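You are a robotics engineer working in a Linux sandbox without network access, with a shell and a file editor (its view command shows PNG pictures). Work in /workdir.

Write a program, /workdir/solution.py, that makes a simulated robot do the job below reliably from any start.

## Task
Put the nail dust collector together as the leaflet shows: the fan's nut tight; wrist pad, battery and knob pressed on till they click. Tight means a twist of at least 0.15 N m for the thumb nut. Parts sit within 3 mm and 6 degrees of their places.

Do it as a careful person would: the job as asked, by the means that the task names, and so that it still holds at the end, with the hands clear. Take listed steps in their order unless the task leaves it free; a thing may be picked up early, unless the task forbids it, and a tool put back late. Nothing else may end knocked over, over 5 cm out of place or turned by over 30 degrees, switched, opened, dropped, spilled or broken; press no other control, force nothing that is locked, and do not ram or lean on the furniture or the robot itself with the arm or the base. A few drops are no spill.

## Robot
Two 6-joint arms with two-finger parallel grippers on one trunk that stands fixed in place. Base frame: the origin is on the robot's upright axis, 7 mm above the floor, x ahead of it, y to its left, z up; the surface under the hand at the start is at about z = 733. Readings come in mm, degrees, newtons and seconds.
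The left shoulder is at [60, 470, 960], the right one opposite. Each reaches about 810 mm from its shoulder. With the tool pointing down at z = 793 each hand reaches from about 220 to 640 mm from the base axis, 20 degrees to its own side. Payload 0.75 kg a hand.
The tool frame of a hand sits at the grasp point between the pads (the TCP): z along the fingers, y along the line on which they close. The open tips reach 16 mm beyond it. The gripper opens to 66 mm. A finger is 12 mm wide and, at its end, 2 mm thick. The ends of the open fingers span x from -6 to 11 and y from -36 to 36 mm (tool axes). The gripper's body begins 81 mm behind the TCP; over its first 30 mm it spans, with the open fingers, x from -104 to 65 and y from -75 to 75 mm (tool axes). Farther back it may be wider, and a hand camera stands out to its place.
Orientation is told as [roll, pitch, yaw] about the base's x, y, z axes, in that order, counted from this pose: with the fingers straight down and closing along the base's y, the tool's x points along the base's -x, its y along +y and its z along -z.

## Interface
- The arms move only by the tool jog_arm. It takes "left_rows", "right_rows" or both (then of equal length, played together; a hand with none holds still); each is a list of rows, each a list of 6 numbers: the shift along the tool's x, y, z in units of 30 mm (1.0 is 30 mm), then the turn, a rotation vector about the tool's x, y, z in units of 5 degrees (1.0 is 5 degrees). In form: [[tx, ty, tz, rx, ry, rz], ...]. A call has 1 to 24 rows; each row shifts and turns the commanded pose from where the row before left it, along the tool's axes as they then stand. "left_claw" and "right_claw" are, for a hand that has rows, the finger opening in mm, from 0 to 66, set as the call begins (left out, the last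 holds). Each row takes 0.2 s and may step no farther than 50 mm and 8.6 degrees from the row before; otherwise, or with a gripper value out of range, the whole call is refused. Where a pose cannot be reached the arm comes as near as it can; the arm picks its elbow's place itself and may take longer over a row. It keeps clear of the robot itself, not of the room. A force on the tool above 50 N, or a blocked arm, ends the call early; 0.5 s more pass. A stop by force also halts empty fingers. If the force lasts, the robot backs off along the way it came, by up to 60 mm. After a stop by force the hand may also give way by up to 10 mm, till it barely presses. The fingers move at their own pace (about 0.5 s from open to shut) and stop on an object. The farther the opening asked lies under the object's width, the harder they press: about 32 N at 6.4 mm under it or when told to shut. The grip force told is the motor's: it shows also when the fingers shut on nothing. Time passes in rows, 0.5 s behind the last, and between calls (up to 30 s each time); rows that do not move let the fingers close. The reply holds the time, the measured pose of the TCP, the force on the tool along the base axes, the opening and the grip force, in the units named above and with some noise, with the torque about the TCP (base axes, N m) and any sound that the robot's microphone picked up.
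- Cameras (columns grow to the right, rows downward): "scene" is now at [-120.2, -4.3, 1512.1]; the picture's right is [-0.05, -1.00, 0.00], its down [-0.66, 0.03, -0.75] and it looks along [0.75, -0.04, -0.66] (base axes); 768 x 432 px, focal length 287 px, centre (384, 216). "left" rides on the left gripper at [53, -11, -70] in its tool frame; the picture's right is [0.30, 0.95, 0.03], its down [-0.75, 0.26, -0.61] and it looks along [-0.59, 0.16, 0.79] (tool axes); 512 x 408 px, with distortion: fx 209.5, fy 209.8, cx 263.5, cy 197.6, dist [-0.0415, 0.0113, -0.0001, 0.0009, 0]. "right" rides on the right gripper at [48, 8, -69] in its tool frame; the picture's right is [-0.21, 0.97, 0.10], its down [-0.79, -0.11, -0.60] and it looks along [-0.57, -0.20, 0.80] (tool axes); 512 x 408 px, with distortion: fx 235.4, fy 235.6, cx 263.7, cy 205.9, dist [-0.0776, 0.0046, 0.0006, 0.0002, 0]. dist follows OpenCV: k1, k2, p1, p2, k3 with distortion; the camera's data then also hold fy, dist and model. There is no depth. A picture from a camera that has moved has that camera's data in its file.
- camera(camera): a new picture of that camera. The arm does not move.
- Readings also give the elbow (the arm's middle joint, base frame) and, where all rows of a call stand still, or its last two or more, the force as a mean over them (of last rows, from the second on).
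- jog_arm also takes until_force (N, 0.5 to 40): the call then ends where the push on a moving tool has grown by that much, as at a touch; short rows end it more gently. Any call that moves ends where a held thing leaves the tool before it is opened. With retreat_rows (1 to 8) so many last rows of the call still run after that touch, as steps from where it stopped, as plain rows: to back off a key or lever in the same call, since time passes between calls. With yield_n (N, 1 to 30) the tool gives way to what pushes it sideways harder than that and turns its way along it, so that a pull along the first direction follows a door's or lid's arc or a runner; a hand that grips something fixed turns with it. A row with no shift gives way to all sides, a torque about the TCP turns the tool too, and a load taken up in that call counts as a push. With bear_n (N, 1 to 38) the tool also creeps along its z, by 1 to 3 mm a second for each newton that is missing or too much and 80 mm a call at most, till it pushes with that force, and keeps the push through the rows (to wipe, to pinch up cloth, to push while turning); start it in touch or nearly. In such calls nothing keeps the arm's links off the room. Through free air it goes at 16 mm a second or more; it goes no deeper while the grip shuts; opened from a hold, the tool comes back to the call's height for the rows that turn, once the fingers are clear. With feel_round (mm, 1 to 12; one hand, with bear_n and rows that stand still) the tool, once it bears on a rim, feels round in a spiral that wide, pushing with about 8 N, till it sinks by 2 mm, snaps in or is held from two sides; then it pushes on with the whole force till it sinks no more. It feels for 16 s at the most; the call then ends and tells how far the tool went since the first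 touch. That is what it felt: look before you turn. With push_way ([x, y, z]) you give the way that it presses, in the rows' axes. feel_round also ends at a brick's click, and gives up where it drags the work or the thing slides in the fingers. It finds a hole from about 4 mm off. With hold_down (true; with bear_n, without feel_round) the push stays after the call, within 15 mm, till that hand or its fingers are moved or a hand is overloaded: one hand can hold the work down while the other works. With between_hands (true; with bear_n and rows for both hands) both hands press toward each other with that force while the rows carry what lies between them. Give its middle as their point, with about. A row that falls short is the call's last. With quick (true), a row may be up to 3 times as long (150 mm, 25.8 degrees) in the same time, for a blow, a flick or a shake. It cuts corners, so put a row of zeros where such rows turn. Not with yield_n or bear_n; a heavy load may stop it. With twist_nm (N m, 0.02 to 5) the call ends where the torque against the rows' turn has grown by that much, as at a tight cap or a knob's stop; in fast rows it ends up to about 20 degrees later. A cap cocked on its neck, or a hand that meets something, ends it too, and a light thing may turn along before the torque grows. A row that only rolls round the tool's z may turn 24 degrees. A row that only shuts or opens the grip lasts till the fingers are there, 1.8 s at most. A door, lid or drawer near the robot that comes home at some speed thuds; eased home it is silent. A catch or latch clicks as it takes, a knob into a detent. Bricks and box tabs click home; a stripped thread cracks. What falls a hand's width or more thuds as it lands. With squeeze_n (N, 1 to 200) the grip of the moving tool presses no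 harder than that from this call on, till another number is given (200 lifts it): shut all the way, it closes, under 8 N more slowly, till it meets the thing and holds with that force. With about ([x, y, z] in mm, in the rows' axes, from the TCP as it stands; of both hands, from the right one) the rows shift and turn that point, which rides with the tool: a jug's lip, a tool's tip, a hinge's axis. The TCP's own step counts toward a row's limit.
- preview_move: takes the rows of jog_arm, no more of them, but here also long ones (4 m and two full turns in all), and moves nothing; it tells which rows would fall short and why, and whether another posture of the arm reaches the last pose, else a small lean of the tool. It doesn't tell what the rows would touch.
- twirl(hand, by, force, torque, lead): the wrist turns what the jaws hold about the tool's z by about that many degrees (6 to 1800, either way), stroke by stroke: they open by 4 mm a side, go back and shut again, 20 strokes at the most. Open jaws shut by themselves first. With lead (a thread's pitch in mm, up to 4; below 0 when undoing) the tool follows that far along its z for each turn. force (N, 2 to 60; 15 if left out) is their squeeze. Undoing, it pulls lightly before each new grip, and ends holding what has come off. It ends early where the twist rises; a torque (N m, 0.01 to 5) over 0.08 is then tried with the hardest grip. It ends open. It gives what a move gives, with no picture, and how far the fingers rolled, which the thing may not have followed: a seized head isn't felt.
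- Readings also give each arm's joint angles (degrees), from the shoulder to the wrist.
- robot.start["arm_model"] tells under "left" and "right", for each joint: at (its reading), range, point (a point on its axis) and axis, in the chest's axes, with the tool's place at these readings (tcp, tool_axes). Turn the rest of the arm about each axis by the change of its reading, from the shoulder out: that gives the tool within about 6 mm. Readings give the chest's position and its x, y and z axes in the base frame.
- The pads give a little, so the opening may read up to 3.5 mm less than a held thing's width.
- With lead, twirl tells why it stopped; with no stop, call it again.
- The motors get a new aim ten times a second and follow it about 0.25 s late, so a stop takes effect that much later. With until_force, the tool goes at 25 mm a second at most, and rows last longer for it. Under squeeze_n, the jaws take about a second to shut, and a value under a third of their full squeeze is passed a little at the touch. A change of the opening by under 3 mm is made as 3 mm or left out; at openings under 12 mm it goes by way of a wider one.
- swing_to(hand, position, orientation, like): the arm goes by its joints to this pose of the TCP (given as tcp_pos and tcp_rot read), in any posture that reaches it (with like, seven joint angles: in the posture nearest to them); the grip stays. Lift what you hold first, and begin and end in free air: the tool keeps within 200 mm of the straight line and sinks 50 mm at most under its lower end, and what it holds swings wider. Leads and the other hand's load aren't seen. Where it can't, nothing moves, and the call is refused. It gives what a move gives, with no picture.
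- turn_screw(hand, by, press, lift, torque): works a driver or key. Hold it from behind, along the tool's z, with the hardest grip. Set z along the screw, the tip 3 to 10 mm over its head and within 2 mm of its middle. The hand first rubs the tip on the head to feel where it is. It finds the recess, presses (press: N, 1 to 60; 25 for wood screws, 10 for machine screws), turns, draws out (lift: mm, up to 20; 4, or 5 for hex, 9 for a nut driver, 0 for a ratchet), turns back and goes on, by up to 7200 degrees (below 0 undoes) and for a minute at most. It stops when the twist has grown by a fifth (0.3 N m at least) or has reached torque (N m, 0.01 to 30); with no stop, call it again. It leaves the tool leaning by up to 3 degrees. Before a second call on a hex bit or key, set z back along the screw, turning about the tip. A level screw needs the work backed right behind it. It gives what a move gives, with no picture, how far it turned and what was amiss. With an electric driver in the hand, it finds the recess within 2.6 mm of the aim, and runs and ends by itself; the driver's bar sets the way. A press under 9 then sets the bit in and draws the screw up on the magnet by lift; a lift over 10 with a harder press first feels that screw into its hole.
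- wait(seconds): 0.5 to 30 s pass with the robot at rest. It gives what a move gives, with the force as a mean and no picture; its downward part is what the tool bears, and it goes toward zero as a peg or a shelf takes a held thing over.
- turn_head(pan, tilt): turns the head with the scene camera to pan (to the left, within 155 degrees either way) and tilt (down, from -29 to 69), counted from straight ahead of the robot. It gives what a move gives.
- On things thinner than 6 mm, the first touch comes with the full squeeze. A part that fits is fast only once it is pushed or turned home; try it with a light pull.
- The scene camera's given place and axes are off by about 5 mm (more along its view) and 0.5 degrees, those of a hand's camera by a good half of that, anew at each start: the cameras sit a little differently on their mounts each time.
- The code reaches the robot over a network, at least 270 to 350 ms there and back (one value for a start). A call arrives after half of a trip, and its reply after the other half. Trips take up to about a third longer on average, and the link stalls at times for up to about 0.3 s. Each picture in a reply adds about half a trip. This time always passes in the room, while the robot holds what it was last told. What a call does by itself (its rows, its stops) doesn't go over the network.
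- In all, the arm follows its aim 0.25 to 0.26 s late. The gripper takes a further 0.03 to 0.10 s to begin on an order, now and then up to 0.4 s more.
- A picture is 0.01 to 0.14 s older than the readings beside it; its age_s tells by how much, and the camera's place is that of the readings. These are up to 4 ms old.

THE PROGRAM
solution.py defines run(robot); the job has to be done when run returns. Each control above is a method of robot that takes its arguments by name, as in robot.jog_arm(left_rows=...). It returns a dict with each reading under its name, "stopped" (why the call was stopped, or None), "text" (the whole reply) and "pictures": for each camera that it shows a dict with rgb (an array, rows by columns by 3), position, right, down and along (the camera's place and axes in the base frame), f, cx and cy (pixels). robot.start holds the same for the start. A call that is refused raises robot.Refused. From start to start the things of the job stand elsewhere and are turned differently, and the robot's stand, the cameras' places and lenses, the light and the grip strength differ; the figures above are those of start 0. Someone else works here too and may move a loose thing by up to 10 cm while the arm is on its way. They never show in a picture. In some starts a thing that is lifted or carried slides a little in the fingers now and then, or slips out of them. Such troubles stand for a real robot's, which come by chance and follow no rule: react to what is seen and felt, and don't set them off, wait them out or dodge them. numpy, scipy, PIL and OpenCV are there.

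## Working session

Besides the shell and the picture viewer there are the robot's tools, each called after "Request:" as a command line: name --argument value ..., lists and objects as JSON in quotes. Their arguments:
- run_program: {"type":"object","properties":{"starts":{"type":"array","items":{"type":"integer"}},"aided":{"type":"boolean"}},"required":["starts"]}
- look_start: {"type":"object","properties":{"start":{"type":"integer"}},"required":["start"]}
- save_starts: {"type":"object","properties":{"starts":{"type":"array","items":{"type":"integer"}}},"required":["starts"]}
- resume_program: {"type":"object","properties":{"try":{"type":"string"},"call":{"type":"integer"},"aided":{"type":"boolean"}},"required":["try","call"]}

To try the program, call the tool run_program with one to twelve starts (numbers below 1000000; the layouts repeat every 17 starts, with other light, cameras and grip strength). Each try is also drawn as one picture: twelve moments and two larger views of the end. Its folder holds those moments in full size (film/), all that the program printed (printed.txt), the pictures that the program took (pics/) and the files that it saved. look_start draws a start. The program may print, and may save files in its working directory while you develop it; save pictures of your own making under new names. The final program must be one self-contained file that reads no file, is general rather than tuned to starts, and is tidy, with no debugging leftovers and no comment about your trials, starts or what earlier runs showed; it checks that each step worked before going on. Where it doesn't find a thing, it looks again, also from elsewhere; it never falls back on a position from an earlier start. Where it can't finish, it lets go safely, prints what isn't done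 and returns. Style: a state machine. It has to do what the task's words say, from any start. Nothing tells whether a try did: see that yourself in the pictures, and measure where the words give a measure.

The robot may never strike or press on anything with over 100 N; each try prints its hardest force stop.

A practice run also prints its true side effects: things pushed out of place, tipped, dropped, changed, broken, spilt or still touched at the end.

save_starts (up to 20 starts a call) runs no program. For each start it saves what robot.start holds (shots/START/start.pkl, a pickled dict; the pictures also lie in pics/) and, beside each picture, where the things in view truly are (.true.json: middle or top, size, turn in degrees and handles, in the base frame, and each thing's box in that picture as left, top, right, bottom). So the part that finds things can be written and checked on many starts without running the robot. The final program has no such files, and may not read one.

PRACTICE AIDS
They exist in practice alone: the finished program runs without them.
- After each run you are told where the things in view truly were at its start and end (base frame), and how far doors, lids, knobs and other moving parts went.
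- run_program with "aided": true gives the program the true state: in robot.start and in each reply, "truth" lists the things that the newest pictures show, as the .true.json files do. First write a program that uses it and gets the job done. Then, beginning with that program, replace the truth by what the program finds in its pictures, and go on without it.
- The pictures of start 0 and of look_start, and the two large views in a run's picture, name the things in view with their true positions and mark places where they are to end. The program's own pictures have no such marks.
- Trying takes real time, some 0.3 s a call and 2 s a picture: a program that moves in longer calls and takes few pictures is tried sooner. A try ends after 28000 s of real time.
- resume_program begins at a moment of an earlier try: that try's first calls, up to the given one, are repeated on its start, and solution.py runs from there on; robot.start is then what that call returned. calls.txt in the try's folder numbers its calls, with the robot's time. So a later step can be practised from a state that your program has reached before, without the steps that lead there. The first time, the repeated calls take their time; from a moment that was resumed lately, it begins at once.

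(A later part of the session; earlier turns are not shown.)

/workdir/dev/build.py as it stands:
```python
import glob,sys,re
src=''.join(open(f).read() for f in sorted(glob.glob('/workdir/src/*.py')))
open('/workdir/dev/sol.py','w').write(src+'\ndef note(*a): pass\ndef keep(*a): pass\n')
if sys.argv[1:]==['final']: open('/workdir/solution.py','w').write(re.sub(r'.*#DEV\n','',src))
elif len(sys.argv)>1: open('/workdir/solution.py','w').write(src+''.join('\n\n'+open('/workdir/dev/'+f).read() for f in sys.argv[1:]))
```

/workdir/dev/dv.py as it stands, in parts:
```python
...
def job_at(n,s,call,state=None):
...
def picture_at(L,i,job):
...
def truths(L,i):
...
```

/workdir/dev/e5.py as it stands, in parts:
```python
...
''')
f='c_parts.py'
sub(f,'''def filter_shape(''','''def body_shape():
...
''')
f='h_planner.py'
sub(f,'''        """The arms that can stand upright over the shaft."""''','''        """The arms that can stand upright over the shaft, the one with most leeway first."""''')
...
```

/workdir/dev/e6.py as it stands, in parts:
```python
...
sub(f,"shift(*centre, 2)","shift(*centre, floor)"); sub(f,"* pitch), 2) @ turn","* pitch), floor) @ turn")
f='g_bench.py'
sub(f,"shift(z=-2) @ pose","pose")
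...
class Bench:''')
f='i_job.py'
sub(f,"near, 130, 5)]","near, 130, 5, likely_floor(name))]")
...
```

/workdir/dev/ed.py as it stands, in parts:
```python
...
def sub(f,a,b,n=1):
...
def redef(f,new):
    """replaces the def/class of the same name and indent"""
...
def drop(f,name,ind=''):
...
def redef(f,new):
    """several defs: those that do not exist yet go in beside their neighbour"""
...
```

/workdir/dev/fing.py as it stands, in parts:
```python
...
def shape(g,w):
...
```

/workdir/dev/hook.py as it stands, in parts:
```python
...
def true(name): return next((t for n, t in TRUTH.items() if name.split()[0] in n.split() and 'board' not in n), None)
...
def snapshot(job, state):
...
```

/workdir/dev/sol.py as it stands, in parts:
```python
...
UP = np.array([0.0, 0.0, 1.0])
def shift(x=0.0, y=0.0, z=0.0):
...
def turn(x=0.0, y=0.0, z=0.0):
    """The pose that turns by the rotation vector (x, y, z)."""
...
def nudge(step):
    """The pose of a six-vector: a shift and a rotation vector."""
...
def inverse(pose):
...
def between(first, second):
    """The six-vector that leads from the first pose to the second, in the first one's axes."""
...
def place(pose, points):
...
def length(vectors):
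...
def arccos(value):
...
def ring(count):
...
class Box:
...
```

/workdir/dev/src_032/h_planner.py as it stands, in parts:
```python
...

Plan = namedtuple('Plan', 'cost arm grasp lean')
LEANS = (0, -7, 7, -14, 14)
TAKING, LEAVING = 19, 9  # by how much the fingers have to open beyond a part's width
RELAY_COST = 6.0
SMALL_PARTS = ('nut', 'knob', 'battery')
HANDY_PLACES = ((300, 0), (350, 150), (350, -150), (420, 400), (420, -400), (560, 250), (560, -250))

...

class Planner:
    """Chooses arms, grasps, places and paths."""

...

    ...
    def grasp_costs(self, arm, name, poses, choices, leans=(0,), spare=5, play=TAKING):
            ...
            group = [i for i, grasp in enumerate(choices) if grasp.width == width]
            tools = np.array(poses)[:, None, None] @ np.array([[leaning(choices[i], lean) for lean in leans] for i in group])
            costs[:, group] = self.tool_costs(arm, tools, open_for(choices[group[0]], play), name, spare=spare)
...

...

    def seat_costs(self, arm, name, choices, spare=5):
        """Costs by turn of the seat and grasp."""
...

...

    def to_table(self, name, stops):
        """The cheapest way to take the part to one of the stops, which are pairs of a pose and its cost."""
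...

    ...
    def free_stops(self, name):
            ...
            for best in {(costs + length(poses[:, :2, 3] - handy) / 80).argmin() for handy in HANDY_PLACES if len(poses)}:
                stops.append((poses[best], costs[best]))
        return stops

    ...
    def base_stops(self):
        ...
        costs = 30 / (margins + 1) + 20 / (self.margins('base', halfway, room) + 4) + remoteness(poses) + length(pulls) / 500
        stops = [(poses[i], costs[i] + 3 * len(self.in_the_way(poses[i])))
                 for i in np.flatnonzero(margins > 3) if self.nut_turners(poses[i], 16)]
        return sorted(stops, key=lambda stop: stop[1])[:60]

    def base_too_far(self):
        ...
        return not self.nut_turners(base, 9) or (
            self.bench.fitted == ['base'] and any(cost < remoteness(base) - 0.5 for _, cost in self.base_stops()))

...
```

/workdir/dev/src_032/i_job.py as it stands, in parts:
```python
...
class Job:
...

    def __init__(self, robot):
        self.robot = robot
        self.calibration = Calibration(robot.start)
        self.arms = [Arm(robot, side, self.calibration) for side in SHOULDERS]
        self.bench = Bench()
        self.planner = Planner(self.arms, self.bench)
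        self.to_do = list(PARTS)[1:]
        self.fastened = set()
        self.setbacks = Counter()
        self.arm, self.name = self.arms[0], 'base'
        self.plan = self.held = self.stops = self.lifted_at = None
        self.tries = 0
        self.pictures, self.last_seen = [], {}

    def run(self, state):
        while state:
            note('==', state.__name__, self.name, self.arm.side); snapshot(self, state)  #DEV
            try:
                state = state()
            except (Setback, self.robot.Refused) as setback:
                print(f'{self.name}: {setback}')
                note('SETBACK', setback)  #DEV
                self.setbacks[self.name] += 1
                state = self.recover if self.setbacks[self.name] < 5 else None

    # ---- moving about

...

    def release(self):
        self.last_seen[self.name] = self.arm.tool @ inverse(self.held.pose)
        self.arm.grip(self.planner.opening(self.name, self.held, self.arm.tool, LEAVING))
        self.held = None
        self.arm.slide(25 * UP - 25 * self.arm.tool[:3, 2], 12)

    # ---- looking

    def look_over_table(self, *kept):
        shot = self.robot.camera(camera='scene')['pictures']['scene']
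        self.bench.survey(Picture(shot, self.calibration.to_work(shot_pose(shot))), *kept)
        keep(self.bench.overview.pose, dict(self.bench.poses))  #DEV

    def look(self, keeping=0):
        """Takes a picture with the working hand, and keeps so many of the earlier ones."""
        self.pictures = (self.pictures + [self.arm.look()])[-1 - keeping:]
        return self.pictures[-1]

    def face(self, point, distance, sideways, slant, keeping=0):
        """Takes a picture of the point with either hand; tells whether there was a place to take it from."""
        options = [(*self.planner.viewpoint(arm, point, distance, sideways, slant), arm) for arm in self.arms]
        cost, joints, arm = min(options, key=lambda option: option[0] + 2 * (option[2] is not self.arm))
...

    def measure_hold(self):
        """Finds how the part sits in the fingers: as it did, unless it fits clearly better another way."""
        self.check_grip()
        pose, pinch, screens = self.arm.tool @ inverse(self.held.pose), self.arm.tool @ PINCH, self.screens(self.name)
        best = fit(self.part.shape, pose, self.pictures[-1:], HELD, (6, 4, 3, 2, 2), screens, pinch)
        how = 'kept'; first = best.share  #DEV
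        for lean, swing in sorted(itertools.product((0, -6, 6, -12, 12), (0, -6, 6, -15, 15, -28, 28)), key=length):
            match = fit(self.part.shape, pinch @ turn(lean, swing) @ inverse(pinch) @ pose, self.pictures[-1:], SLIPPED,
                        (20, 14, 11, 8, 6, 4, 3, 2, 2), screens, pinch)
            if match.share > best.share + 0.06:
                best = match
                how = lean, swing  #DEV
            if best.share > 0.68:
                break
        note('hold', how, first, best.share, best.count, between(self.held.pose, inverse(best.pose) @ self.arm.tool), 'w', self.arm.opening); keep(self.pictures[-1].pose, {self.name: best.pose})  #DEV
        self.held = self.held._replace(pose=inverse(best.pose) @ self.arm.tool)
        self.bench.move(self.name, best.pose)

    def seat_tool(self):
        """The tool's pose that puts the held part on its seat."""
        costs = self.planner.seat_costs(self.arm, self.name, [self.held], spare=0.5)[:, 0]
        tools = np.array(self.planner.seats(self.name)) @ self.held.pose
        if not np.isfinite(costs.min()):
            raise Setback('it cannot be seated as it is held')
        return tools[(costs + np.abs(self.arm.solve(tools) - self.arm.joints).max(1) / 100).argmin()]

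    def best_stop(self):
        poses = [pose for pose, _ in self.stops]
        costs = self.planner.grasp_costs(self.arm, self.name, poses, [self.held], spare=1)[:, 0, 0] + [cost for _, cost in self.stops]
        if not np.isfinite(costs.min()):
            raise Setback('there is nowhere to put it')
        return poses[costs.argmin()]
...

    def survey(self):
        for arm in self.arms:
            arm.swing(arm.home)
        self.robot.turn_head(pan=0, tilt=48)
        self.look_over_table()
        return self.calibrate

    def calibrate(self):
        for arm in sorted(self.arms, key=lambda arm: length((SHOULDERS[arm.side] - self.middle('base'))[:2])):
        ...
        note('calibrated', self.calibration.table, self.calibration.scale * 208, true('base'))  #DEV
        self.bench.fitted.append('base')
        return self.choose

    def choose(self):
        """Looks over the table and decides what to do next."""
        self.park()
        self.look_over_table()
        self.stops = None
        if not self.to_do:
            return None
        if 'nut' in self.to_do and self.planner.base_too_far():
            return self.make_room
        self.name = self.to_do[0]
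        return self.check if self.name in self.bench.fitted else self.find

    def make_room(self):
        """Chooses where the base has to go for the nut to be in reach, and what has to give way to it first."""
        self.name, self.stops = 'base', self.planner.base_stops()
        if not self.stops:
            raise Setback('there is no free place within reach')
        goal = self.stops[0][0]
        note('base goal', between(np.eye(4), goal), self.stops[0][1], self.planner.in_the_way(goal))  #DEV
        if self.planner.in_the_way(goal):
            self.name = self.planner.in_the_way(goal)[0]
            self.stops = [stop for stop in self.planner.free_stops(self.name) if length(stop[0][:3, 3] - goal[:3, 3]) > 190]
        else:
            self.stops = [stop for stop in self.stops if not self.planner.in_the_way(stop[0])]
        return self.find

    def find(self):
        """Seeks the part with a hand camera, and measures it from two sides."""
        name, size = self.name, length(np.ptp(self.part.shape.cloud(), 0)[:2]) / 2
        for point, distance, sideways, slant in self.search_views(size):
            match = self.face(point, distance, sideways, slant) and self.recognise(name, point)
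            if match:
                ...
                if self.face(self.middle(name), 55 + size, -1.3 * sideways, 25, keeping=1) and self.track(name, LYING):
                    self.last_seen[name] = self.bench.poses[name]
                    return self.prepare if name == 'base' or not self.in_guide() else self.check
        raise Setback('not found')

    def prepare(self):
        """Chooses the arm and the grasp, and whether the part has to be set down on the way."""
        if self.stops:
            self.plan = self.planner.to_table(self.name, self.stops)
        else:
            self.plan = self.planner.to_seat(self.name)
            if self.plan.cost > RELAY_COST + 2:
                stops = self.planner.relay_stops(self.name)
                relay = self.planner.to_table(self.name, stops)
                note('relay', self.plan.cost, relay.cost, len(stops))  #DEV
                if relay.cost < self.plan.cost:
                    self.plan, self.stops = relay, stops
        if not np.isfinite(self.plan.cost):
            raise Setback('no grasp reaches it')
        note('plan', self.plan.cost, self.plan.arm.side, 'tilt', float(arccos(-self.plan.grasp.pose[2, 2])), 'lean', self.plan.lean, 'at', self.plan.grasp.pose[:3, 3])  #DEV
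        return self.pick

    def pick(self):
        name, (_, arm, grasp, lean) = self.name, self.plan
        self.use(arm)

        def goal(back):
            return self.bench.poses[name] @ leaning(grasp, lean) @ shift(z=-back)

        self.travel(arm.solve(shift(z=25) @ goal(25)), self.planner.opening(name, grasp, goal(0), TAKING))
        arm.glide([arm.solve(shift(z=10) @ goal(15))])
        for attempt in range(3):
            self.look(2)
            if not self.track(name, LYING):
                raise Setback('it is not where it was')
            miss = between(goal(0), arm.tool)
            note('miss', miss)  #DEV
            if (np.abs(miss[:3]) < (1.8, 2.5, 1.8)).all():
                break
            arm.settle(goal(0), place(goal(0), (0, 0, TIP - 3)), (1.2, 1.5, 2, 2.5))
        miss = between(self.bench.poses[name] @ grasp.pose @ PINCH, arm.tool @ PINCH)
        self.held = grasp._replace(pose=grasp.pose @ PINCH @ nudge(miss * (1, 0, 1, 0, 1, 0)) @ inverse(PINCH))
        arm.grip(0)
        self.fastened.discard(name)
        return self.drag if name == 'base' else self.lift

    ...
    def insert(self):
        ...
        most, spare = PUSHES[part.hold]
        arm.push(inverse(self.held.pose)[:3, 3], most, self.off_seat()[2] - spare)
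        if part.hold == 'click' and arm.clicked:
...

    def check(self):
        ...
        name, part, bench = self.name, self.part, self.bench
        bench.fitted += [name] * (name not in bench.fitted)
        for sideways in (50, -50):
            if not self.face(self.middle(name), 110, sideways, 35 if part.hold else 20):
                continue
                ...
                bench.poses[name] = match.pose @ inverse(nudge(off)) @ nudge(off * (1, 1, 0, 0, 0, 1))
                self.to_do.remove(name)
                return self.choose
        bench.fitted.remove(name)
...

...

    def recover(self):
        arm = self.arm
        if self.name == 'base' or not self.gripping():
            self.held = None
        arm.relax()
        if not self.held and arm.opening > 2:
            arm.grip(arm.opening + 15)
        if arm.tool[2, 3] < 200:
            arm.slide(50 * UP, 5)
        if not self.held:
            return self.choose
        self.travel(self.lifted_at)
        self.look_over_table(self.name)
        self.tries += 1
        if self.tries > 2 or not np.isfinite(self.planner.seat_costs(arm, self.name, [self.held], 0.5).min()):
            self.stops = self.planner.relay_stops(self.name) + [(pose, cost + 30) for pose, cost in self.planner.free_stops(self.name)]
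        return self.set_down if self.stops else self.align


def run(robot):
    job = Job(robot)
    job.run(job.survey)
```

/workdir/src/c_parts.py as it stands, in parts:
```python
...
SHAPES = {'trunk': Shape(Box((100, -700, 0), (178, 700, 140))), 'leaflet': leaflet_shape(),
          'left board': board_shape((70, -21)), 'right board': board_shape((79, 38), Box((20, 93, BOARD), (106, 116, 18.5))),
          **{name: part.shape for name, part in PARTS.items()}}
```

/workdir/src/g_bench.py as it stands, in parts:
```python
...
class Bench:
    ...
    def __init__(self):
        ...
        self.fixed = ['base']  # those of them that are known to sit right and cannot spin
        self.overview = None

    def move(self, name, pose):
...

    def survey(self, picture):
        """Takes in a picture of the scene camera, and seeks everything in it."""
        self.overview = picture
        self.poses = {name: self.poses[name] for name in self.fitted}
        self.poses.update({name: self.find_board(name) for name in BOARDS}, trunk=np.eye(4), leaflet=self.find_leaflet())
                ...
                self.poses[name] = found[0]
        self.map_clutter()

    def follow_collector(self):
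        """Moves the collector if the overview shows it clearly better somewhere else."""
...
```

```bash
cd /workdir/dev && cat > p.py <<'EOF'
from ed import *
sub('c_parts.py',"""          'left board': board_shape((70, -21)), 'right board': board_shape((79, 38), Box((20, 93, BOARD), (106, 116, 18.5))),""",
"""          'left board': board_shape((71.3, -23.4)),
          'right board': board_shape((78.9, 38), Box((22.8, 92.7, BOARD), (109, 115.7, 18.5))),""")
f='h_planner.py'
sub(f,"""Plan = namedtuple('Plan', 'cost arm grasp lean')
""","""Plan = namedtuple('Plan', 'cost arm grasp lean')
# Where a hand may take a part: to its 'seat', to the 'table', or to a place in the 'air' for the other hand, the taker.
# The cost is that of getting it on from there.
Stop = namedtuple('Stop', 'kind pose cost taker', defaults=(None,))
""")
sub(f,"RELAY_COST = 6.0\n","RELAY_COST, HANDOVER_COST = 6.0, 12.0\n")
sub(f,"SMALL_PARTS = ('nut', 'knob', 'battery')\n","SMALL_PARTS, LONG_PARTS = ('nut', 'knob', 'battery'), ('pad', 'battery')\n")
sub(f,'''class Planner:
''','''def crowding(givers, taker):
    """For each of the giving hand's grasps, the cost of having the taking hand so near."""
    def gaps(frames, opening, other_opening):
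        points = hand_cloud(opening) @ frames[:, :3, :3].swapaxes(1, 2) + frames[:, None, :3, 3]
        return hand_shape(other_opening).distance(points).min(1)

    frames, width = inverse(taker.pose) @ np.array([giver.pose for giver in givers]), max(giver.width for giver in givers)
    gap = np.minimum(gaps(frames, width, taker.width + TAKING), gaps(inverse(frames), taker.width + TAKING, width))
    return np.where(gap > 10, 40 / np.maximum(gap, 10), np.inf)


class Planner:
''')
for n in ('seat_costs','to_seat','to_table'): drop(f,n,'    ')
redef(f,'''
    def seat_stops(self, name):
        return [Stop('seat', pose, 0.0) for pose in self.seats(name)]

    def stop_costs(self, arm, name, stops, choices, spare=5):
        """Costs by stop and grasp."""
        costs = self.grasp_costs(arm, name, [stop.pose for stop in stops], choices, spare=spare, play=LEAVING)[..., 0]
        for row, stop in zip(costs, stops):
            row += stop.cost
            if stop.taker:
                row += np.inf if stop.taker.arm is arm else crowding(choices, stop.taker.grasp)
        return costs

    def best_stop(self, arm, name, stops, held):
        """The best of the stops for the part as it is held, if any can be reached."""
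        if not stops:
            return None
        moves = np.abs(arm.solve(np.array([stop.pose for stop in stops]) @ held.pose) - arm.joints).max(1)
        costs = self.stop_costs(arm, name, stops, [held], spare=0.5)[:, 0] + moves / 100
        return stops[costs.argmin()] if np.isfinite(costs.min()) else None

    def best_pick(self, name, stops, failed):
        """The cheapest way to take the part to one of the stops, unlike the tool poses that have failed if need be."""
        choices, plans = PARTS[name].grasps, [Plan(np.inf, None, None, 0)]
        for arm in self.arms if stops else ():
            costs = self.grasp_costs(arm, name, [self.bench.poses[name]], choices, LEANS)[0]
            usable = np.flatnonzero(np.isfinite(costs).any(1))
            if len(usable):
                kept = [choices[i] for i in usable]
                extra = [grasp.cost + sum(3 * (length(between(tool, self.bench.poses[name] @ grasp.pose)) < 35) for tool in failed)
                         for grasp in kept]
                costs = costs[usable] + (self.stop_costs(arm, name, stops, kept).min(0) + extra)[:, None]
                grasp, lean = np.unravel_index(costs.argmin(), costs.shape)
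                plans.append(Plan(costs.min(), arm, kept[grasp], LEANS[lean]))
        return min(plans, key=lambda plan: plan.cost)
''')
sub(f,"stops.append((poses[best], costs[best]))","stops.append(Stop('table', poses[best], costs[best] + rest.cost))")
redef(f,'''
    def holding_costs(self, name, poses):
        """Costs by arm, pose of the part and grasp."""
        return np.array([self.grasp_costs(arm, name, poses, PARTS[name].grasps, spare=10)[..., 0] for arm in self.arms])

    def meetings(self, name):
        """Poses for the part in free air between the arms."""
        spots = np.array([shift(x, y, 130) for x, y in lattice((330, -90), (450, 90), 30)])
        free = self.bench.clearance(spots, lattice((-90, -150, -60), (90, 150, -60), 30), name)
        spot = spots[np.argmax(free - length(spots[:, :2, 3] - (370, 0)) / 10)]
        return [spot @ shift(z=height) @ turn(z=yaw) @ turn(y=pitch) @ turn(x=roll) for height, yaw, pitch, roll
                in itertools.product((0, 50), range(0, 360, 30), range(-60, 61, 30), range(0, 360, 30))]

    def air_stops(self, name, poses, holds, onward):
        """For each arm and each grasp with which it may give the part, the best meeting with the other arm."""
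        choices, stops = PARTS[name].grasps, {}
        crowded = np.array([crowding(choices, grasp) + grasp.cost for grasp in choices])
        steepness = (np.array(poses)[:, None] @ np.array([grasp.pose for grasp in choices]))[..., 2, 1] ** 2
        for giver, given in itertools.product((0, 1), range(len(choices))):
            taking = holds[1 - giver] + 4 * steepness + onward[1 - giver] + HANDOVER_COST
            totals = taking + crowded[:, given] + holds[giver, :, given, None]
            pose, taken = np.unravel_index(totals.argmin(), totals.shape)
            if np.isfinite(totals.min()):
                plan = Plan(taking[pose, taken] + choices[taken].cost, self.arms[1 - giver], choices[taken], 0)
                stops[giver, pose, taken] = Stop('air', poses[pose], plan.cost, plan)
        return list(stops.values())

    def relay_stops(self, name):
        """Places where the part can change from one grasp to another, each with the cost of getting it on to its seat."""
        choices, free, relays = PARTS[name].grasps, self.free_stops(name), []
        meetings = self.meetings(name) if name in LONG_PARTS else []
        lying, aloft = (self.holding_costs(name, poses) for poses in ([stop.pose for stop in free], meetings))
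        for _ in range(3):
            onward = np.array([self.stop_costs(arm, name, self.seat_stops(name) + relays, choices).min(0) for arm in self.arms])
            totals = (lying + onward[:, None] + [grasp.cost for grasp in choices]).min((0, 2)) + RELAY_COST
            relays = [stop._replace(cost=stop.cost + total) for stop, total in zip(free, totals) if np.isfinite(total)]
            relays += self.air_stops(name, meetings, aloft, onward) if meetings else []
        return relays
''')
sub(f,"tools = np.array(poses)[:, None, None] @","tools = np.reshape(poses, (-1, 1, 1, 4, 4)) @")
sub(f,"""        stops = [(poses[i], costs[i] + 3 * len(self.in_the_way(poses[i])))""","""        stops = [Stop('table', poses[i], costs[i] + 3 * len(self.in_the_way(poses[i])))""")
sub(f,"key=lambda stop: stop[1])[:60]","key=lambda stop: stop.cost)[:60]")
sub(f,"any(cost < remoteness(base) - 0.5 for _, cost in self.base_stops()))","any(stop.cost < remoteness(base) - 0.5 for stop in self.base_stops()))")
EOF
python p.py && cat tl.py | head -50
```

```text
import pickle,numpy as np,cv2,glob
def load(n,s='*'):
    d=glob.glob(f'/workdir/runs/{n:03d}_start{s}')[0]
    return pickle.load(open(d+'/log.pkl','rb'))
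def shots(L):
    out=[];last=L[0][2]
    for n,k,o in L:
        if 'left_tcp_pos' in o: last=o
        if n=='camera':
            c=dict(o['pictures'][k['camera']]); c['name']=k['camera']; c['state']=last; c['truth']=o.get('truth'); out.append(c)
    return out
def sheet(ims,cols,path,labels=None,size=None):
    if size is None: size=ims[0].shape[1::-1]
    w,h=size; rows=(len(ims)+cols-1)//cols
    W=np.zeros((rows*h,cols*w,3),np.uint8)
    for i,im in enumerate(ims):
        t=cv2.resize(im,(w,h),interpolation=cv2.INTER_AREA if im.shape[1]>w else cv2.INTER_CUBIC)
        if t.ndim==2: t=cv2.cvtColor(t,cv2.COLOR_GRAY2RGB)
        t=np.ascontiguousarray(t)
        cv2.putText(t,str(labels[i] if labels is not None else i),(4,16),cv2.FONT_HERSHEY_SIMPLEX,0.5,(255,0,0),1)
        W[i//cols*h:i//cols*h+h,i%cols*w:i%cols*w+w]=t
    cv2.imwrite('/workdir/pics/'+path,W[:,:,::-1])
def gam(im,g=0.7): return (255*(im/255.)**g).astype(np.uint8)
def zoom(im,x0,y0,w,h,z=4,grid=20):
    t=cv2.resize(np.ascontiguousarray(im[y0:y0+h,x0:x0+w]),None,fx=z,fy=z,interpolation=cv2.INTER_CUBIC)
    if grid:
        for x in range(-(-x0//grid)*grid,x0+w,grid):
            X=int((x-x0+.5)*z); cv2.line(t,(X,0),(X,8),(255,0,0),1); cv2.putText(t,str(x),(X-10,20),0,0.35,(255,0,0),1)
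            for y in range(-(-y0//grid)*grid,y0+h,grid): cv2.circle(t,(X,int((y-y0+.5)*z)),1,(255,0,0),-1)
        for y in range(-(-y0//grid)*grid,y0+h,grid):
            Y=int((y-y0+.5)*z); cv2.putText(t,str(y),(0,Y+4),0,0.35,(255,0,0),1)
    return t
def plots(items,cols,path,size=(420,300)):
    """items: (title, [(x,y,colour),...])"""
    ims=[]
    for title,series in items:
        w,h=size; im=np.full((h,w,3),255,np.uint8)
        X=np.concatenate([s[0] for s in series]); Y=np.concatenate([s[1] for s in series]); x0,x1,y0,y1=X.min(),X.max()+1e-9,Y.min(),Y.max()+1e-9
        f=lambda x,y:(int(40+(x-x0)/(x1-x0)*(w-50)),int(h-22-(y-y0)/(y1-y0)*(h-45)))
        for t in np.linspace(0,1,5):
            x,y=x0+t*(x1-x0),y0+t*(y1-y0); cv2.line(im,f(x,y0),f(x,y1),(225,)*3); cv2.line(im,f(x0,y),f(x1,y),(225,)*3)
            cv2.putText(im,f'{x:.3g}',(f(x,y0)[0]-18,h-6),0,.36,(0,0,0)); cv2.putText(im,f'{y:.2f}',(0,f(x0,y)[1]+4),0,.36,(0,0,0))
        for x,y,c in series:
            for a,b in zip(x,y): cv2.circle(im,f(a,b),2,c,-1)
        ims.append(im)
    sheet(ims,cols,path,[i[0] for i in items])
```

```bash
cd /workdir/dev && cat > p.py <<'EOF'
from ed import *
f='i_job.py'
redef(f,'''
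    def __init__(self, robot):
        self.robot = robot
        self.calibration = Calibration(robot.start)
        self.arms = [Arm(robot, side, self.calibration) for side in SHOULDERS]
        self.bench = Bench()
        self.planner = Planner(self.arms, self.bench)
        self.to_do = list(PARTS)[1:] + ['grille']  # the loose grille is checked again after all the pressing
        self.fastened = set()
        self.arm, self.name = self.arms[0], 'base'  # the working arm, and the part that it deals with
        self.held = self.kept = None  # the grasps of the working hand and of the other one
        self.plan = self.stops = self.stop = self.lifted_at = None
        self.rounds, self.setbacks, self.tries, self.picks = Counter(), Counter(), 0, []
        self.pictures, self.last_seen, self.scene_error = [], {}, np.zeros(2)

    def run(self, state):
        while state:
            note('==', state.__name__, self.name, self.arm.side); snapshot(self, state)  #DEV
            try:
                state = state()
            except (Setback, self.robot.Refused) as setback:
                print(f'{self.name}: {setback}')
                note('SETBACK', setback)  #DEV
                self.setbacks[self.name] += 1
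                state = self.recover if self.setbacks[self.name] < 20 else self.give_up
'''.replace('    def run(self, state)','    def run(self, state)'))
redef(f,'''
    def release(self):
        self.last_seen[self.name] = self.arm.tool @ inverse(self.held.pose)
        self.arm.grip(self.planner.opening(self.name, self.held, self.arm.tool, LEAVING))
        self.held = None
        self.arm.slide(25 * UP - 25 * self.arm.tool[:3, 2], 12)

    def swap_hands(self):
        """Goes on with the other arm, while this one stays where it is."""
        self.bench.shapes['hand'], self.bench.poses['hand'] = hand_shape(self.arm.opening), self.arm.tool
        self.arm, self.held, self.kept, self.pictures = self.arms[self.arm is self.arms[0]], self.kept, self.held, []

    def step_back(self):
        """Leaves the part to the other hand, and goes on with that."""
        self.arm.grip(self.arm.opening + 25)
        self.held = None
        self.arm.slide(-50 * self.arm.tool[:3, 2])
        self.park()
        self.swap_hands()
        del self.bench.poses['hand']
''')
redef(f,'''
    def look_over_table(self):
        shot = self.robot.camera(camera='scene')['pictures']['scene']
        self.bench.overview = Picture(shot, shift(*-self.scene_error) @ self.calibration.to_work(shot_pose(shot)))
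''')
sub('g_bench.py','''    def survey(self, picture):
        """Takes in a picture of the scene camera, and seeks everything in it."""
        self.overview = picture
''','''    def survey(self):
        """Seeks everything in the overview."""
''')
sub('g_bench.py','''        self.map_clutter()
''','''        self.map_clutter()
        keep(self.overview.pose, {name: pose for name, pose in self.poses.items() if name in SHAPES})  #DEV
''')
sub('g_bench.py','''        self.overview = None
''','''        self.overview = None  # the newest picture of the scene camera
''')
redef(f,'''
    def screens(self, *names):
        """What may hide the named things: the rest of the collector, the other hand and what this one holds."""
        bench = self.bench
        found = bench.others(*names, *bench.poses.keys() - {'hand', *bench.fitted})
        if self.held and self.name not in names:
            found.append((self.part.shape, self.arm.tool @ inverse(self.held.pose)))
        return found

    def sight(self, name):
        """The edges by which the thing is known, and what may hide them."""
        return self.bench.look_of(name), self.screens(*self.bench.fixed if name == 'base' else [name])

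    def recognise(self, name, near, slack=LYING):
        """The best match for the part within a hand's length of a point, if it is good enough."""
        (shape, screens), picture = self.sight(name), self.pictures[-1]
        guesses = [poses[name] for poses in (self.bench.poses, self.last_seen) if name in poses]
        for rest in PARTS[name].rests:
            found = [pose for _, pose in search(picture, shape, rest.pose, rest.period, near, 130, 5, likely_floor(name))]
            guesses += found + [found[0] @ inverse(rest.pose) @ turn(z=yaw) @ rest.pose for yaw in range(90, int(rest.period), 90)]
        best = best_fit(shape, guesses, picture, slack, screens[-1:] if self.held else ())
        if name == 'battery':
            best = best._replace(pose=by_print(best.pose, self.last_seen.get(name, best.pose), picture))
        whole = len(shape.seen_from(best.pose, picture.eye)[0])
        note('recognise', name, best.share, best.count, whole, between(np.eye(4), best.pose), 'moved', length(best.pose[:2, 3] - near[:2])); keep(picture.pose, {name: best.pose})  #DEV
        return best if best.share > 0.4 and best.count > min(0.5 * whole, 110) else None

    def track(self, name, slack):
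        """Refines a known pose; tells whether the newest picture still shows the thing near it."""
        (shape, screens), pose, picture = self.sight(name), self.bench.poses[name], self.pictures[-1]
        match = fit(shape, pose, [picture], slack, (6, 4, 3, 2, 2), screens)
        first = match.share  #DEV
        if match.count < 25:
            note('track', name, 'hidden', match.count)  #DEV
            return len(self.pictures) > 1 or match.share > 0.7
        if match.count > min(75, len(shape.seen_from(pose, picture.eye)[0]) / 2):
            match = best_fit(shape, [pose, match.pose], picture, slack, screens)
            if match.share < 0.75:
                guesses = [shift(*offset) @ pose @ turn(z=yaw) for offset in np.vstack([ring(4) * 6, ring(8) * 13]) for yaw in (-4, 4)]
                other = best_fit(shape, guesses, picture, slack, screens)
                match = other if other.share > max(0.55, match.share + 0.08) else match
            if match.share > 0.5 and length(between(pose, match.pose)[:3]) > 4:
                self.pictures = [picture]
            pose = match.pose
        joint = fit(shape, pose, self.pictures, slack if tilt_of(pose) > 0.7 else level(slack), (5, 3, 2, 2), screens)
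        note('track', name, first, match.share, match.count, 'all', joint.share, joint.count, between(self.bench.poses[name], joint.pose)); keep(picture.pose, {name: joint.pose})  #DEV
        if match.share > 0.5:
            self.bench.move(name, by_print(joint.pose, self.bench.poses[name], picture) if name == 'battery' else joint.pose)
        return match.share > 0.5

    def track_neighbours(self):
        """Refines the poses of the boards and the loose things round the part."""
        for name in (self.bench.poses.keys() & {*BOARDS, *PARTS}) - {self.name, *self.bench.fitted}:
            match = fit(SHAPES[name], self.bench.poses[name], self.pictures, level(LYING), (12, 9, 6, 4, 3, 2, 2))
            note('  near', name, match.share, match.count, between(self.bench.poses[name], match.pose)) if match.count > 40 else None  #DEV
            if match.share > 0.6 and match.count > 40:
                self.bench.move(name, match.pose)

    def track_collector(self, host):
        """Refines the collector's pose, at last by the host alone, and seeks it if it has moved."""
        bench = self.bench
        if not self.track('base', STANDING):
            match = self.recognise('base', bench.poses['base'][:3, 3], level(LYING))
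            if not match or match.share < 0.58 or match.count < 100:
                raise Setback('the collector is not where it was')
            self.pictures = self.pictures[-1:]
            bench.move('base', levelled(match.pose))
        match = fit(SHAPES[host], bench.poses[host], self.pictures, (1, 1, 0.2, 0.05, 0.05, 0.5), (3, 2, 2), self.screens(host))
        note('  host', host, match.share, match.count, between(bench.poses[host], match.pose))  #DEV
        if match.share > 0.5:
            bench.move(host, match.pose)
        bench.move('base', levelled(bench.poses['base']))
''')
redef(f,'''
    def measure_hold(self):
        """Finds how the part sits in the fingers: as it did, unless it fits clearly better another way."""
        self.check_grip()
        pose, pinch, screens = self.arm.tool @ inverse(self.held.pose), self.arm.tool @ PINCH, self.screens(self.name)
        best = fit(self.part.shape, pose, self.pictures[-1:], HELD, (6, 4, 3, 2, 2), screens, pinch)
        to_beat = best.share + 0.05
        how = 'kept'; first = best.share  #DEV
        for lean, swing in sorted(itertools.product((0, -6, 6, -12, 12), (0, -6, 6, -15, 15, -28, 28)), key=length):
            match = fit(self.part.shape, pinch @ turn(lean, swing) @ inverse(pinch) @ pose, self.pictures[-1:], SLIPPED,
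                        (20, 14, 11, 8, 6, 4, 3, 2, 2), screens, pinch)
            score = match.share - np.abs(between(pinch, match.pose @ inverse(pose) @ pinch)[3:5]) @ (0.008, 0.003)
            if score > to_beat:
                best, to_beat = match, score
                how = lean, swing  #DEV
            if best.share > 0.68:
                break
        note('hold', how, first, best.share, best.count, between(self.held.pose, inverse(best.pose) @ self.arm.tool), 'w', self.arm.opening); keep(self.pictures[-1].pose, {self.name: best.pose})  #DEV
        self.held = self.held._replace(pose=inverse(best.pose) @ self.arm.tool)
        self.bench.move(self.name, best.pose)

    def best_stop(self, stops):
        return self.planner.best_stop(self.arm, self.name, stops, self.held)

    def seat_tool(self):
        """The tool's pose that puts the held part on its seat."""
        stop = self.best_stop(self.planner.seat_stops(self.name))
        if not stop:
            raise Setback('it cannot be seated as it is held')
        return stop.pose @ self.held.pose
''')
sub(f,'''        self.look_over_table()
        return self.calibrate
''','''        self.look_over_table()
        self.bench.survey()
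        return self.calibrate
''')
sub(f,'''        self.bench.fitted.append('base')
        return self.choose
''','''        self.bench.fitted.append('base')
        return self.calibrate_overview

    def calibrate_overview(self):
        """Finds by how much the scene camera sees the base off the place where the hands have found it."""
        self.park()
        self.look_over_table()
        known = self.bench.poses['base']
        match = max((fit(SHAPES['base'], shift(*offset) @ known, [self.bench.overview], (10, 10, 0.1, 0.1, 0.1, 1), (3, 2, 2))
                     for offset in lattice((-10, -10), (10, 10), 10)), key=merit)
        note('scene', match.share, (match.pose - known)[:2, 3])  #DEV
        if match.share > 0.5 and length((match.pose - known)[:2, 3]) < 25:
            self.scene_error = (match.pose - known)[:2, 3]
        return self.choose
''')
redef(f,'''
    def choose(self):
        """Looks over the table and decides what to do next."""
        self.park()
        self.rounds[len(self.to_do)] += 1
        if not self.to_do or self.rounds[len(self.to_do)] > 14:
            return self.report
        self.look_over_table()
        self.bench.survey()
        self.stops = None
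        if not self.bench.fitted:
            return self.calibrate
        if 'nut' in self.to_do and self.planner.base_too_far():
            return self.make_room
        self.name = self.to_do[0]
        return self.check if self.name in self.bench.fitted else self.find

    def make_room(self):
        """Chooses where the base has to go for the nut to be in reach, and what has to give way to it first."""
        self.name, self.stops = 'base', self.planner.base_stops()
        if not self.stops:
            raise Setback('there is no free place within reach')
        goal = self.stops[0].pose
        note('base goal', between(np.eye(4), goal), self.stops[0].cost, self.planner.in_the_way(goal))  #DEV
        if self.planner.in_the_way(goal):
            self.name = self.planner.in_the_way(goal)[0]
            self.stops = [stop for stop in self.planner.free_stops(self.name) if length((stop.pose - goal)[:3, 3]) > 190]
        else:
            self.stops = [stop for stop in self.stops if not self.planner.in_the_way(stop.pose)]
        return self.find
''')
sub(f,'''                    self.last_seen[name] = self.bench.poses[name]
''','''                    self.last_seen[name] = self.bench.poses[name]
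                    self.track_neighbours()
''')
redef(f,'''
    def prepare(self):
        """Chooses the arm and the grasp, and whether the part has to change grasps on the way."""
        name, planner, straight = self.name, self.planner, self.stops is None
        self.stops = planner.seat_stops(name) if straight else self.stops
        self.plan = planner.best_pick(name, self.stops, self.picks)
        if straight and self.plan.cost > RELAY_COST + 2:
            self.stops += planner.relay_stops(name)
            note('relay', self.plan.cost, Counter(stop.kind for stop in self.stops))  #DEV
            self.plan = planner.best_pick(name, self.stops, self.picks)
        if not np.isfinite(self.plan.cost):
            raise Setback('no grasp reaches it')
        note('plan', self.plan.cost, self.plan.arm.side, 'tilt', float(arccos(-(self.bench.poses[name] @ self.plan.grasp.pose)[2, 2])), 'lean', self.plan.lean, 'at', self.plan.grasp.pose[:3, 3])  #DEV
        return self.pick

    def pick(self):
        name, (_, arm, grasp, lean) = self.name, self.plan
        self.use(arm)

        def goal(back=0, up=0):
            tool = self.bench.poses[name] @ leaning(grasp, lean)
            return tool @ shift(z=-back - up) if self.kept else shift(z=up) @ tool @ shift(z=-back)

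        self.picks.append(goal())
        self.travel(arm.solve(goal(25, 25)), 66 if self.kept else self.planner.opening(name, grasp, goal(), TAKING))
        arm.glide([arm.solve(goal(15, 10))])
        for attempt in range(3):
            self.look(2)
            if not self.track(name, LYING) or length(between(self.picks[-1], goal())) > 45:
                raise Setback('it is not where it was')
            note('miss', between(goal(), arm.tool))  #DEV
            if (np.abs(between(goal(), arm.tool)[:3]) < (2.2, 3, 1.8)).all():
                break
            if attempt == 0:
                arm.glide([arm.solve(goal(0, 8))])
            arm.settle(goal(), place(goal(), (0, 0, TIP - 3)), (2, 2, 3, 3) if self.kept else (1.2, 1.5, 2, 2.5))
        miss = between(self.bench.poses[name] @ grasp.pose @ PINCH, arm.tool @ PINCH)
        self.held = grasp._replace(pose=grasp.pose @ PINCH @ nudge(miss * (1, 0, 1, 0, 1, 0)) @ inverse(PINCH))
        arm.grip(0)
        self.check_grip()
        self.fastened.discard(name)
        return self.take_over if self.kept else self.drag if name == 'base' else self.lift

    def drag(self):
        """Slides the base over the table by its shaft."""
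        start, stop = self.bench.poses['base'], self.best_stop(self.stops)
        if not stop:
            raise Setback('there is nowhere to slide it')
        self.arm.slide(place(stop.pose, (*FAN, 1.5)) - place(start, (*FAN, 0)), 6)
        self.bench.move('base', stop.pose)
        note('dragged', between(np.eye(4), start), between(np.eye(4), stop.pose), self.arm.force, true('base'))  #DEV
        self.arm.relax()
        self.release()
        return self.choose

    def lift(self):
        """Lifts the part, edging away from a close neighbour."""
        arm, ways = self.arm, np.vstack([np.zeros(3), ring(8) * 15]) + 50 * UP
        gaps = self.bench.clearance(np.array([shift(*way * 0.3) @ arm.tool for way in ways]), self.load(), self.name, *BOARDS)
        arm.slide(ways[gaps.argmax() if 0 < gaps[0] < min(12, gaps.max() - 2) else 0])
        self.lifted_at, self.tries = arm.joints, 0
        self.look()
        self.measure_hold()
        note(true(self.name))  #DEV
        return self.carry

    def carry(self):
        """Chooses where to take the held part; after several tries, it goes back to the table."""
        self.tries += 1
        self.stop = self.best_stop(self.stops) if self.tries < 5 else None
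        if not self.stop and self.tries < 8:
            self.stops += self.planner.relay_stops(self.name)
            anywhere = [stop._replace(cost=stop.cost + 40) for stop in self.planner.free_stops(self.name)]
            self.stop = self.best_stop([stop for stop in self.stops if stop.kind == 'table' or self.tries < 5] + anywhere)
        if not self.stop:
            return self.let_go
        return {'seat': self.align, 'table': self.set_down, 'air': self.hand_over}[self.stop.kind]

    def hand_over(self):
        """Holds the part out for the other hand."""
        self.travel(self.arm.solve(self.stop.pose @ self.held.pose))
        self.look()
        self.measure_hold()
        note('meeting', between(np.eye(4), self.stop.pose), self.arm.tool[:3, 2], (self.stop.pose @ self.stop.taker.grasp.pose)[:3, 1:3].T.ravel())  #DEV
        self.plan = self.stop.taker
        self.swap_hands()
        return self.pick

    def take_over(self):
        self.swap_hands()
        self.step_back()
        self.lifted_at = self.arm.joints
        self.look()
        self.measure_hold()
        return self.carry

    def set_down(self):
        arm, pose = self.arm, self.stop.pose
        note('set down', between(np.eye(4), pose))  #DEV
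        self.travel(arm.solve(shift(z=45) @ pose @ self.held.pose))
        self.look()
        self.measure_hold()
        goal = pose @ self.held.pose
        arm.descend(goal, goal[:3, 3], (4, 2, 1.5, 4), 6, 2)
        self.bench.move(self.name, pose)
        note(true(self.name))  #DEV
        self.release()
        return self.choose

    def let_go(self):
        """Lowers the part as far as there is room where it was taken, and leaves it."""
        self.travel(self.lifted_at)
        depths = np.arange(0, 250, 2.0)
        gaps = self.bench.clearance(np.array([shift(z=-depth) @ self.arm.tool for depth in depths]), self.load(), self.name)
        self.arm.slide(-max(2, depths[np.argmax(gaps < 3)]) * UP, 5)
        self.release()
        return self.choose

    def align(self):
        """Carries the part to where the camera sees most of the collector, and measures both."""
        arm, goal, (shape, screens) = self.arm, self.seat_tool(), self.sight('base')

        def worth(tool):
            picture = self.calibration.picture(arm.side, arm.solve(tool), arm.first_shot, arm.opening)
            points = shape.seen_from(self.bench.poses['base'], picture.eye, screens[:-1] + [(self.part.shape, tool @ inverse(self.held.pose))])[0]
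            return min(picture.shows(picture.pixels(points)).sum(), 300) / (300 + length((tool - goal)[:3, 3]))

        tools = np.array([shift(*offset) @ shift(z=self.part.entry + height) @ goal for height in (40, 75, 140)
                          for offset in np.vstack([np.zeros(3), ring(8) * 50, ring(8) * 100, ring(8) * 170])])
        tools = tools[(leeway(arm.solve(tools)) > 0) & (self.bench.clearance(tools, self.load(), self.name) > 18)]
        if not len(tools):
            raise Setback('no place to look from')
        self.travel(arm.solve(sorted(tools, key=worth, reverse=True)[min(2 * self.tries - 2, len(tools) - 1)]))
        note('  view', (arm.tool - goal)[:3, 3])  #DEV
        self.look()
        self.measure_hold()
        self.track_collector(self.part.host)
        return self.insert
''')
sub(f,"arm.push(inverse(self.held.pose)[:3, 3], most,","arm.push(PINCH[:3, 3], most,")
sub(f,'''                self.to_do.remove(name)
''','''                bench.fixed += [name] * (name != 'rotor')
                self.to_do.remove(name)
''')
sub(f,'''        bench.fitted += [name] * (name not in bench.fitted)
''','''        bench.fitted += [name] * (name not in bench.fitted)
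        bench.fixed = [other for other in bench.fixed if other != name]
''')
redef(f,'''
    def recover(self):
        """Gets the hand clear, and goes on with what it holds or else afresh."""
        self.arm.relax()
        if self.kept:
            self.step_back()
        arm = self.arm
        if self.name == 'base' or not self.gripping():
            self.held = None
        if not self.held and arm.opening > 2:
            arm.grip(arm.opening + 15)
        if arm.tool[2, 3] < 200:
            arm.slide(50 * UP, 5)
        if not self.held:
            return self.choose
        if self.tries < 8:
            self.travel(self.lifted_at)
            self.look_over_table()
            self.bench.follow_collector()
        return self.carry

    def give_up(self):
        for arm in self.arms:
            arm.jog([[0.0] * 6] * 5, **{arm.side + '_claw': float(min(arm.opening + 15, 66))})
        return self.report

    def report(self):
        print('Not done: ' + ', '.join(dict.fromkeys(self.to_do)) if self.to_do else 'The collector is assembled.')
''')
EOF
python p.py && python build.py && python -c "import sol" && grep -n "def " ../src/i_job.py | awk '{print $3}' | cut -d'(' -f1 | tr '\n' ' '
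```

```text
 expected, evidence __init__ run part middle load travel use park release swap_hands step_back look_over_table look face search_views screens sight recognise track track_neighbours track_collector gripping check_grip measure_hold best_stop seat_tool off_seat in_guide lean_in feel_in sink on_rim survey calibrate calibrate_overview choose make_room find prepare pick goal drag lift carry hand_over take_over set_down let_go align worth insert check tighten press recover give_up report  
```

```bash
cd /workdir/dev && cat > ov.py <<'EOF'
from dv import *
import sys,time
def maps(b,*lift):
    G=np.stack(np.meshgrid(np.arange(200,840,4.),np.arange(-700,700,4.),[0],indexing='ij'),-1)[:,:,0]
    im=gam(b.overview.colours(b.overview.pixels(G)).clip(0,255),.8); m=np.zeros_like(im); m[:]=(200,160,90); m[b.things]=(255,255,255); m[b.specks]=(255,0,255)
    m[b.room(0,*lift)>0]=(120,220,120); m[b.room(BOARD,*lift)>0]=(90,160,200)
    m[b.shapes['clutter'].distance(G.reshape(-1,3)+(0,0,5)).reshape(G.shape[:2])<0]//=2
    for n in PARTS:
        if n in b.poses: m[cv2.morphologyEx(b.footprint(n).astype(np.uint8),cv2.MORPH_GRADIENT,np.ones((2,2)))>0]=(255,0,0)
    return np.vstack([im[::-1,::-1],m[::-1,::-1]])
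def with_overview(r,s,i,st=None,L=None):
    L=L or load(r,s); job=job_at(r,s,i,st); k=max(k for k in range(min(i+1,len(L))) if L[k][0]=='camera' and L[k][1]['camera']=='scene')
    job.bench.__dict__={**Bench().__dict__,**job.bench.__dict__}; b=job.bench
    if r<=32: b.fixed=[n for n in b.fitted if n!='rotor' and n not in job.to_do] or ['base']
    b.overview=picture_at(L,k,job); b.overview.pose=shift(*-getattr(job,'scene_error',np.zeros(2)))@b.overview.pose; return job,L,k
if __name__=='__main__':
    r=int(sys.argv[1]); ims=[]; lab=[]
    for s in map(int,sys.argv[2:]):
        L=load(r,s); K=[k for k in range(len(L)) if L[k][0]=='camera' and L[k][1]['camera']=='scene'][1:]; out=[]
        for n,k in enumerate(K[::3]):
            job,_,_=with_overview(r,s,k,L=L); b=job.bench; t=time.time(); b.survey(); T=truths(L,k)
            e={n:length(SHAPES[n].middle(b.poses[n])[:2]-job.calibration.to_work(shift(*T[n]['centre']))[:2,3]) if n in b.poses else 999 for n in T}
            out.append(f"{k}:"+','.join(f'{n[:4]}{v:.0f}' for n,v in e.items() if v>30))
            if n==0: ims.append(maps(b,'base')); lab.append(s)
        print(s,' '.join(out),round(time.time()-t,1),flush=True)
    sheet(ims,4,'a.png',lab,(440,400))
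EOF
timeout 560 python ov.py 32 1 2 3 5 6 7 8 9
```

```text
1 32:gril696 126:gril696 287: 420: 479: 6.1
2 34: 43: 5.9
3 35:pad255 249:pad219 368:pad249 487: 606: 6.3
5 32:gril750 108:gril751,nut122,pad271,knob620 5.8
6 34:pad290 244:pad292 368:pad290 482: 5.6
7 31:gril718 206: 252:duct47 349:gril718 442: 493:pad780,knob68 6.8
8 32: 220: 349: 434:pad59 534: 5.8
9 31: 91: 6.3
```

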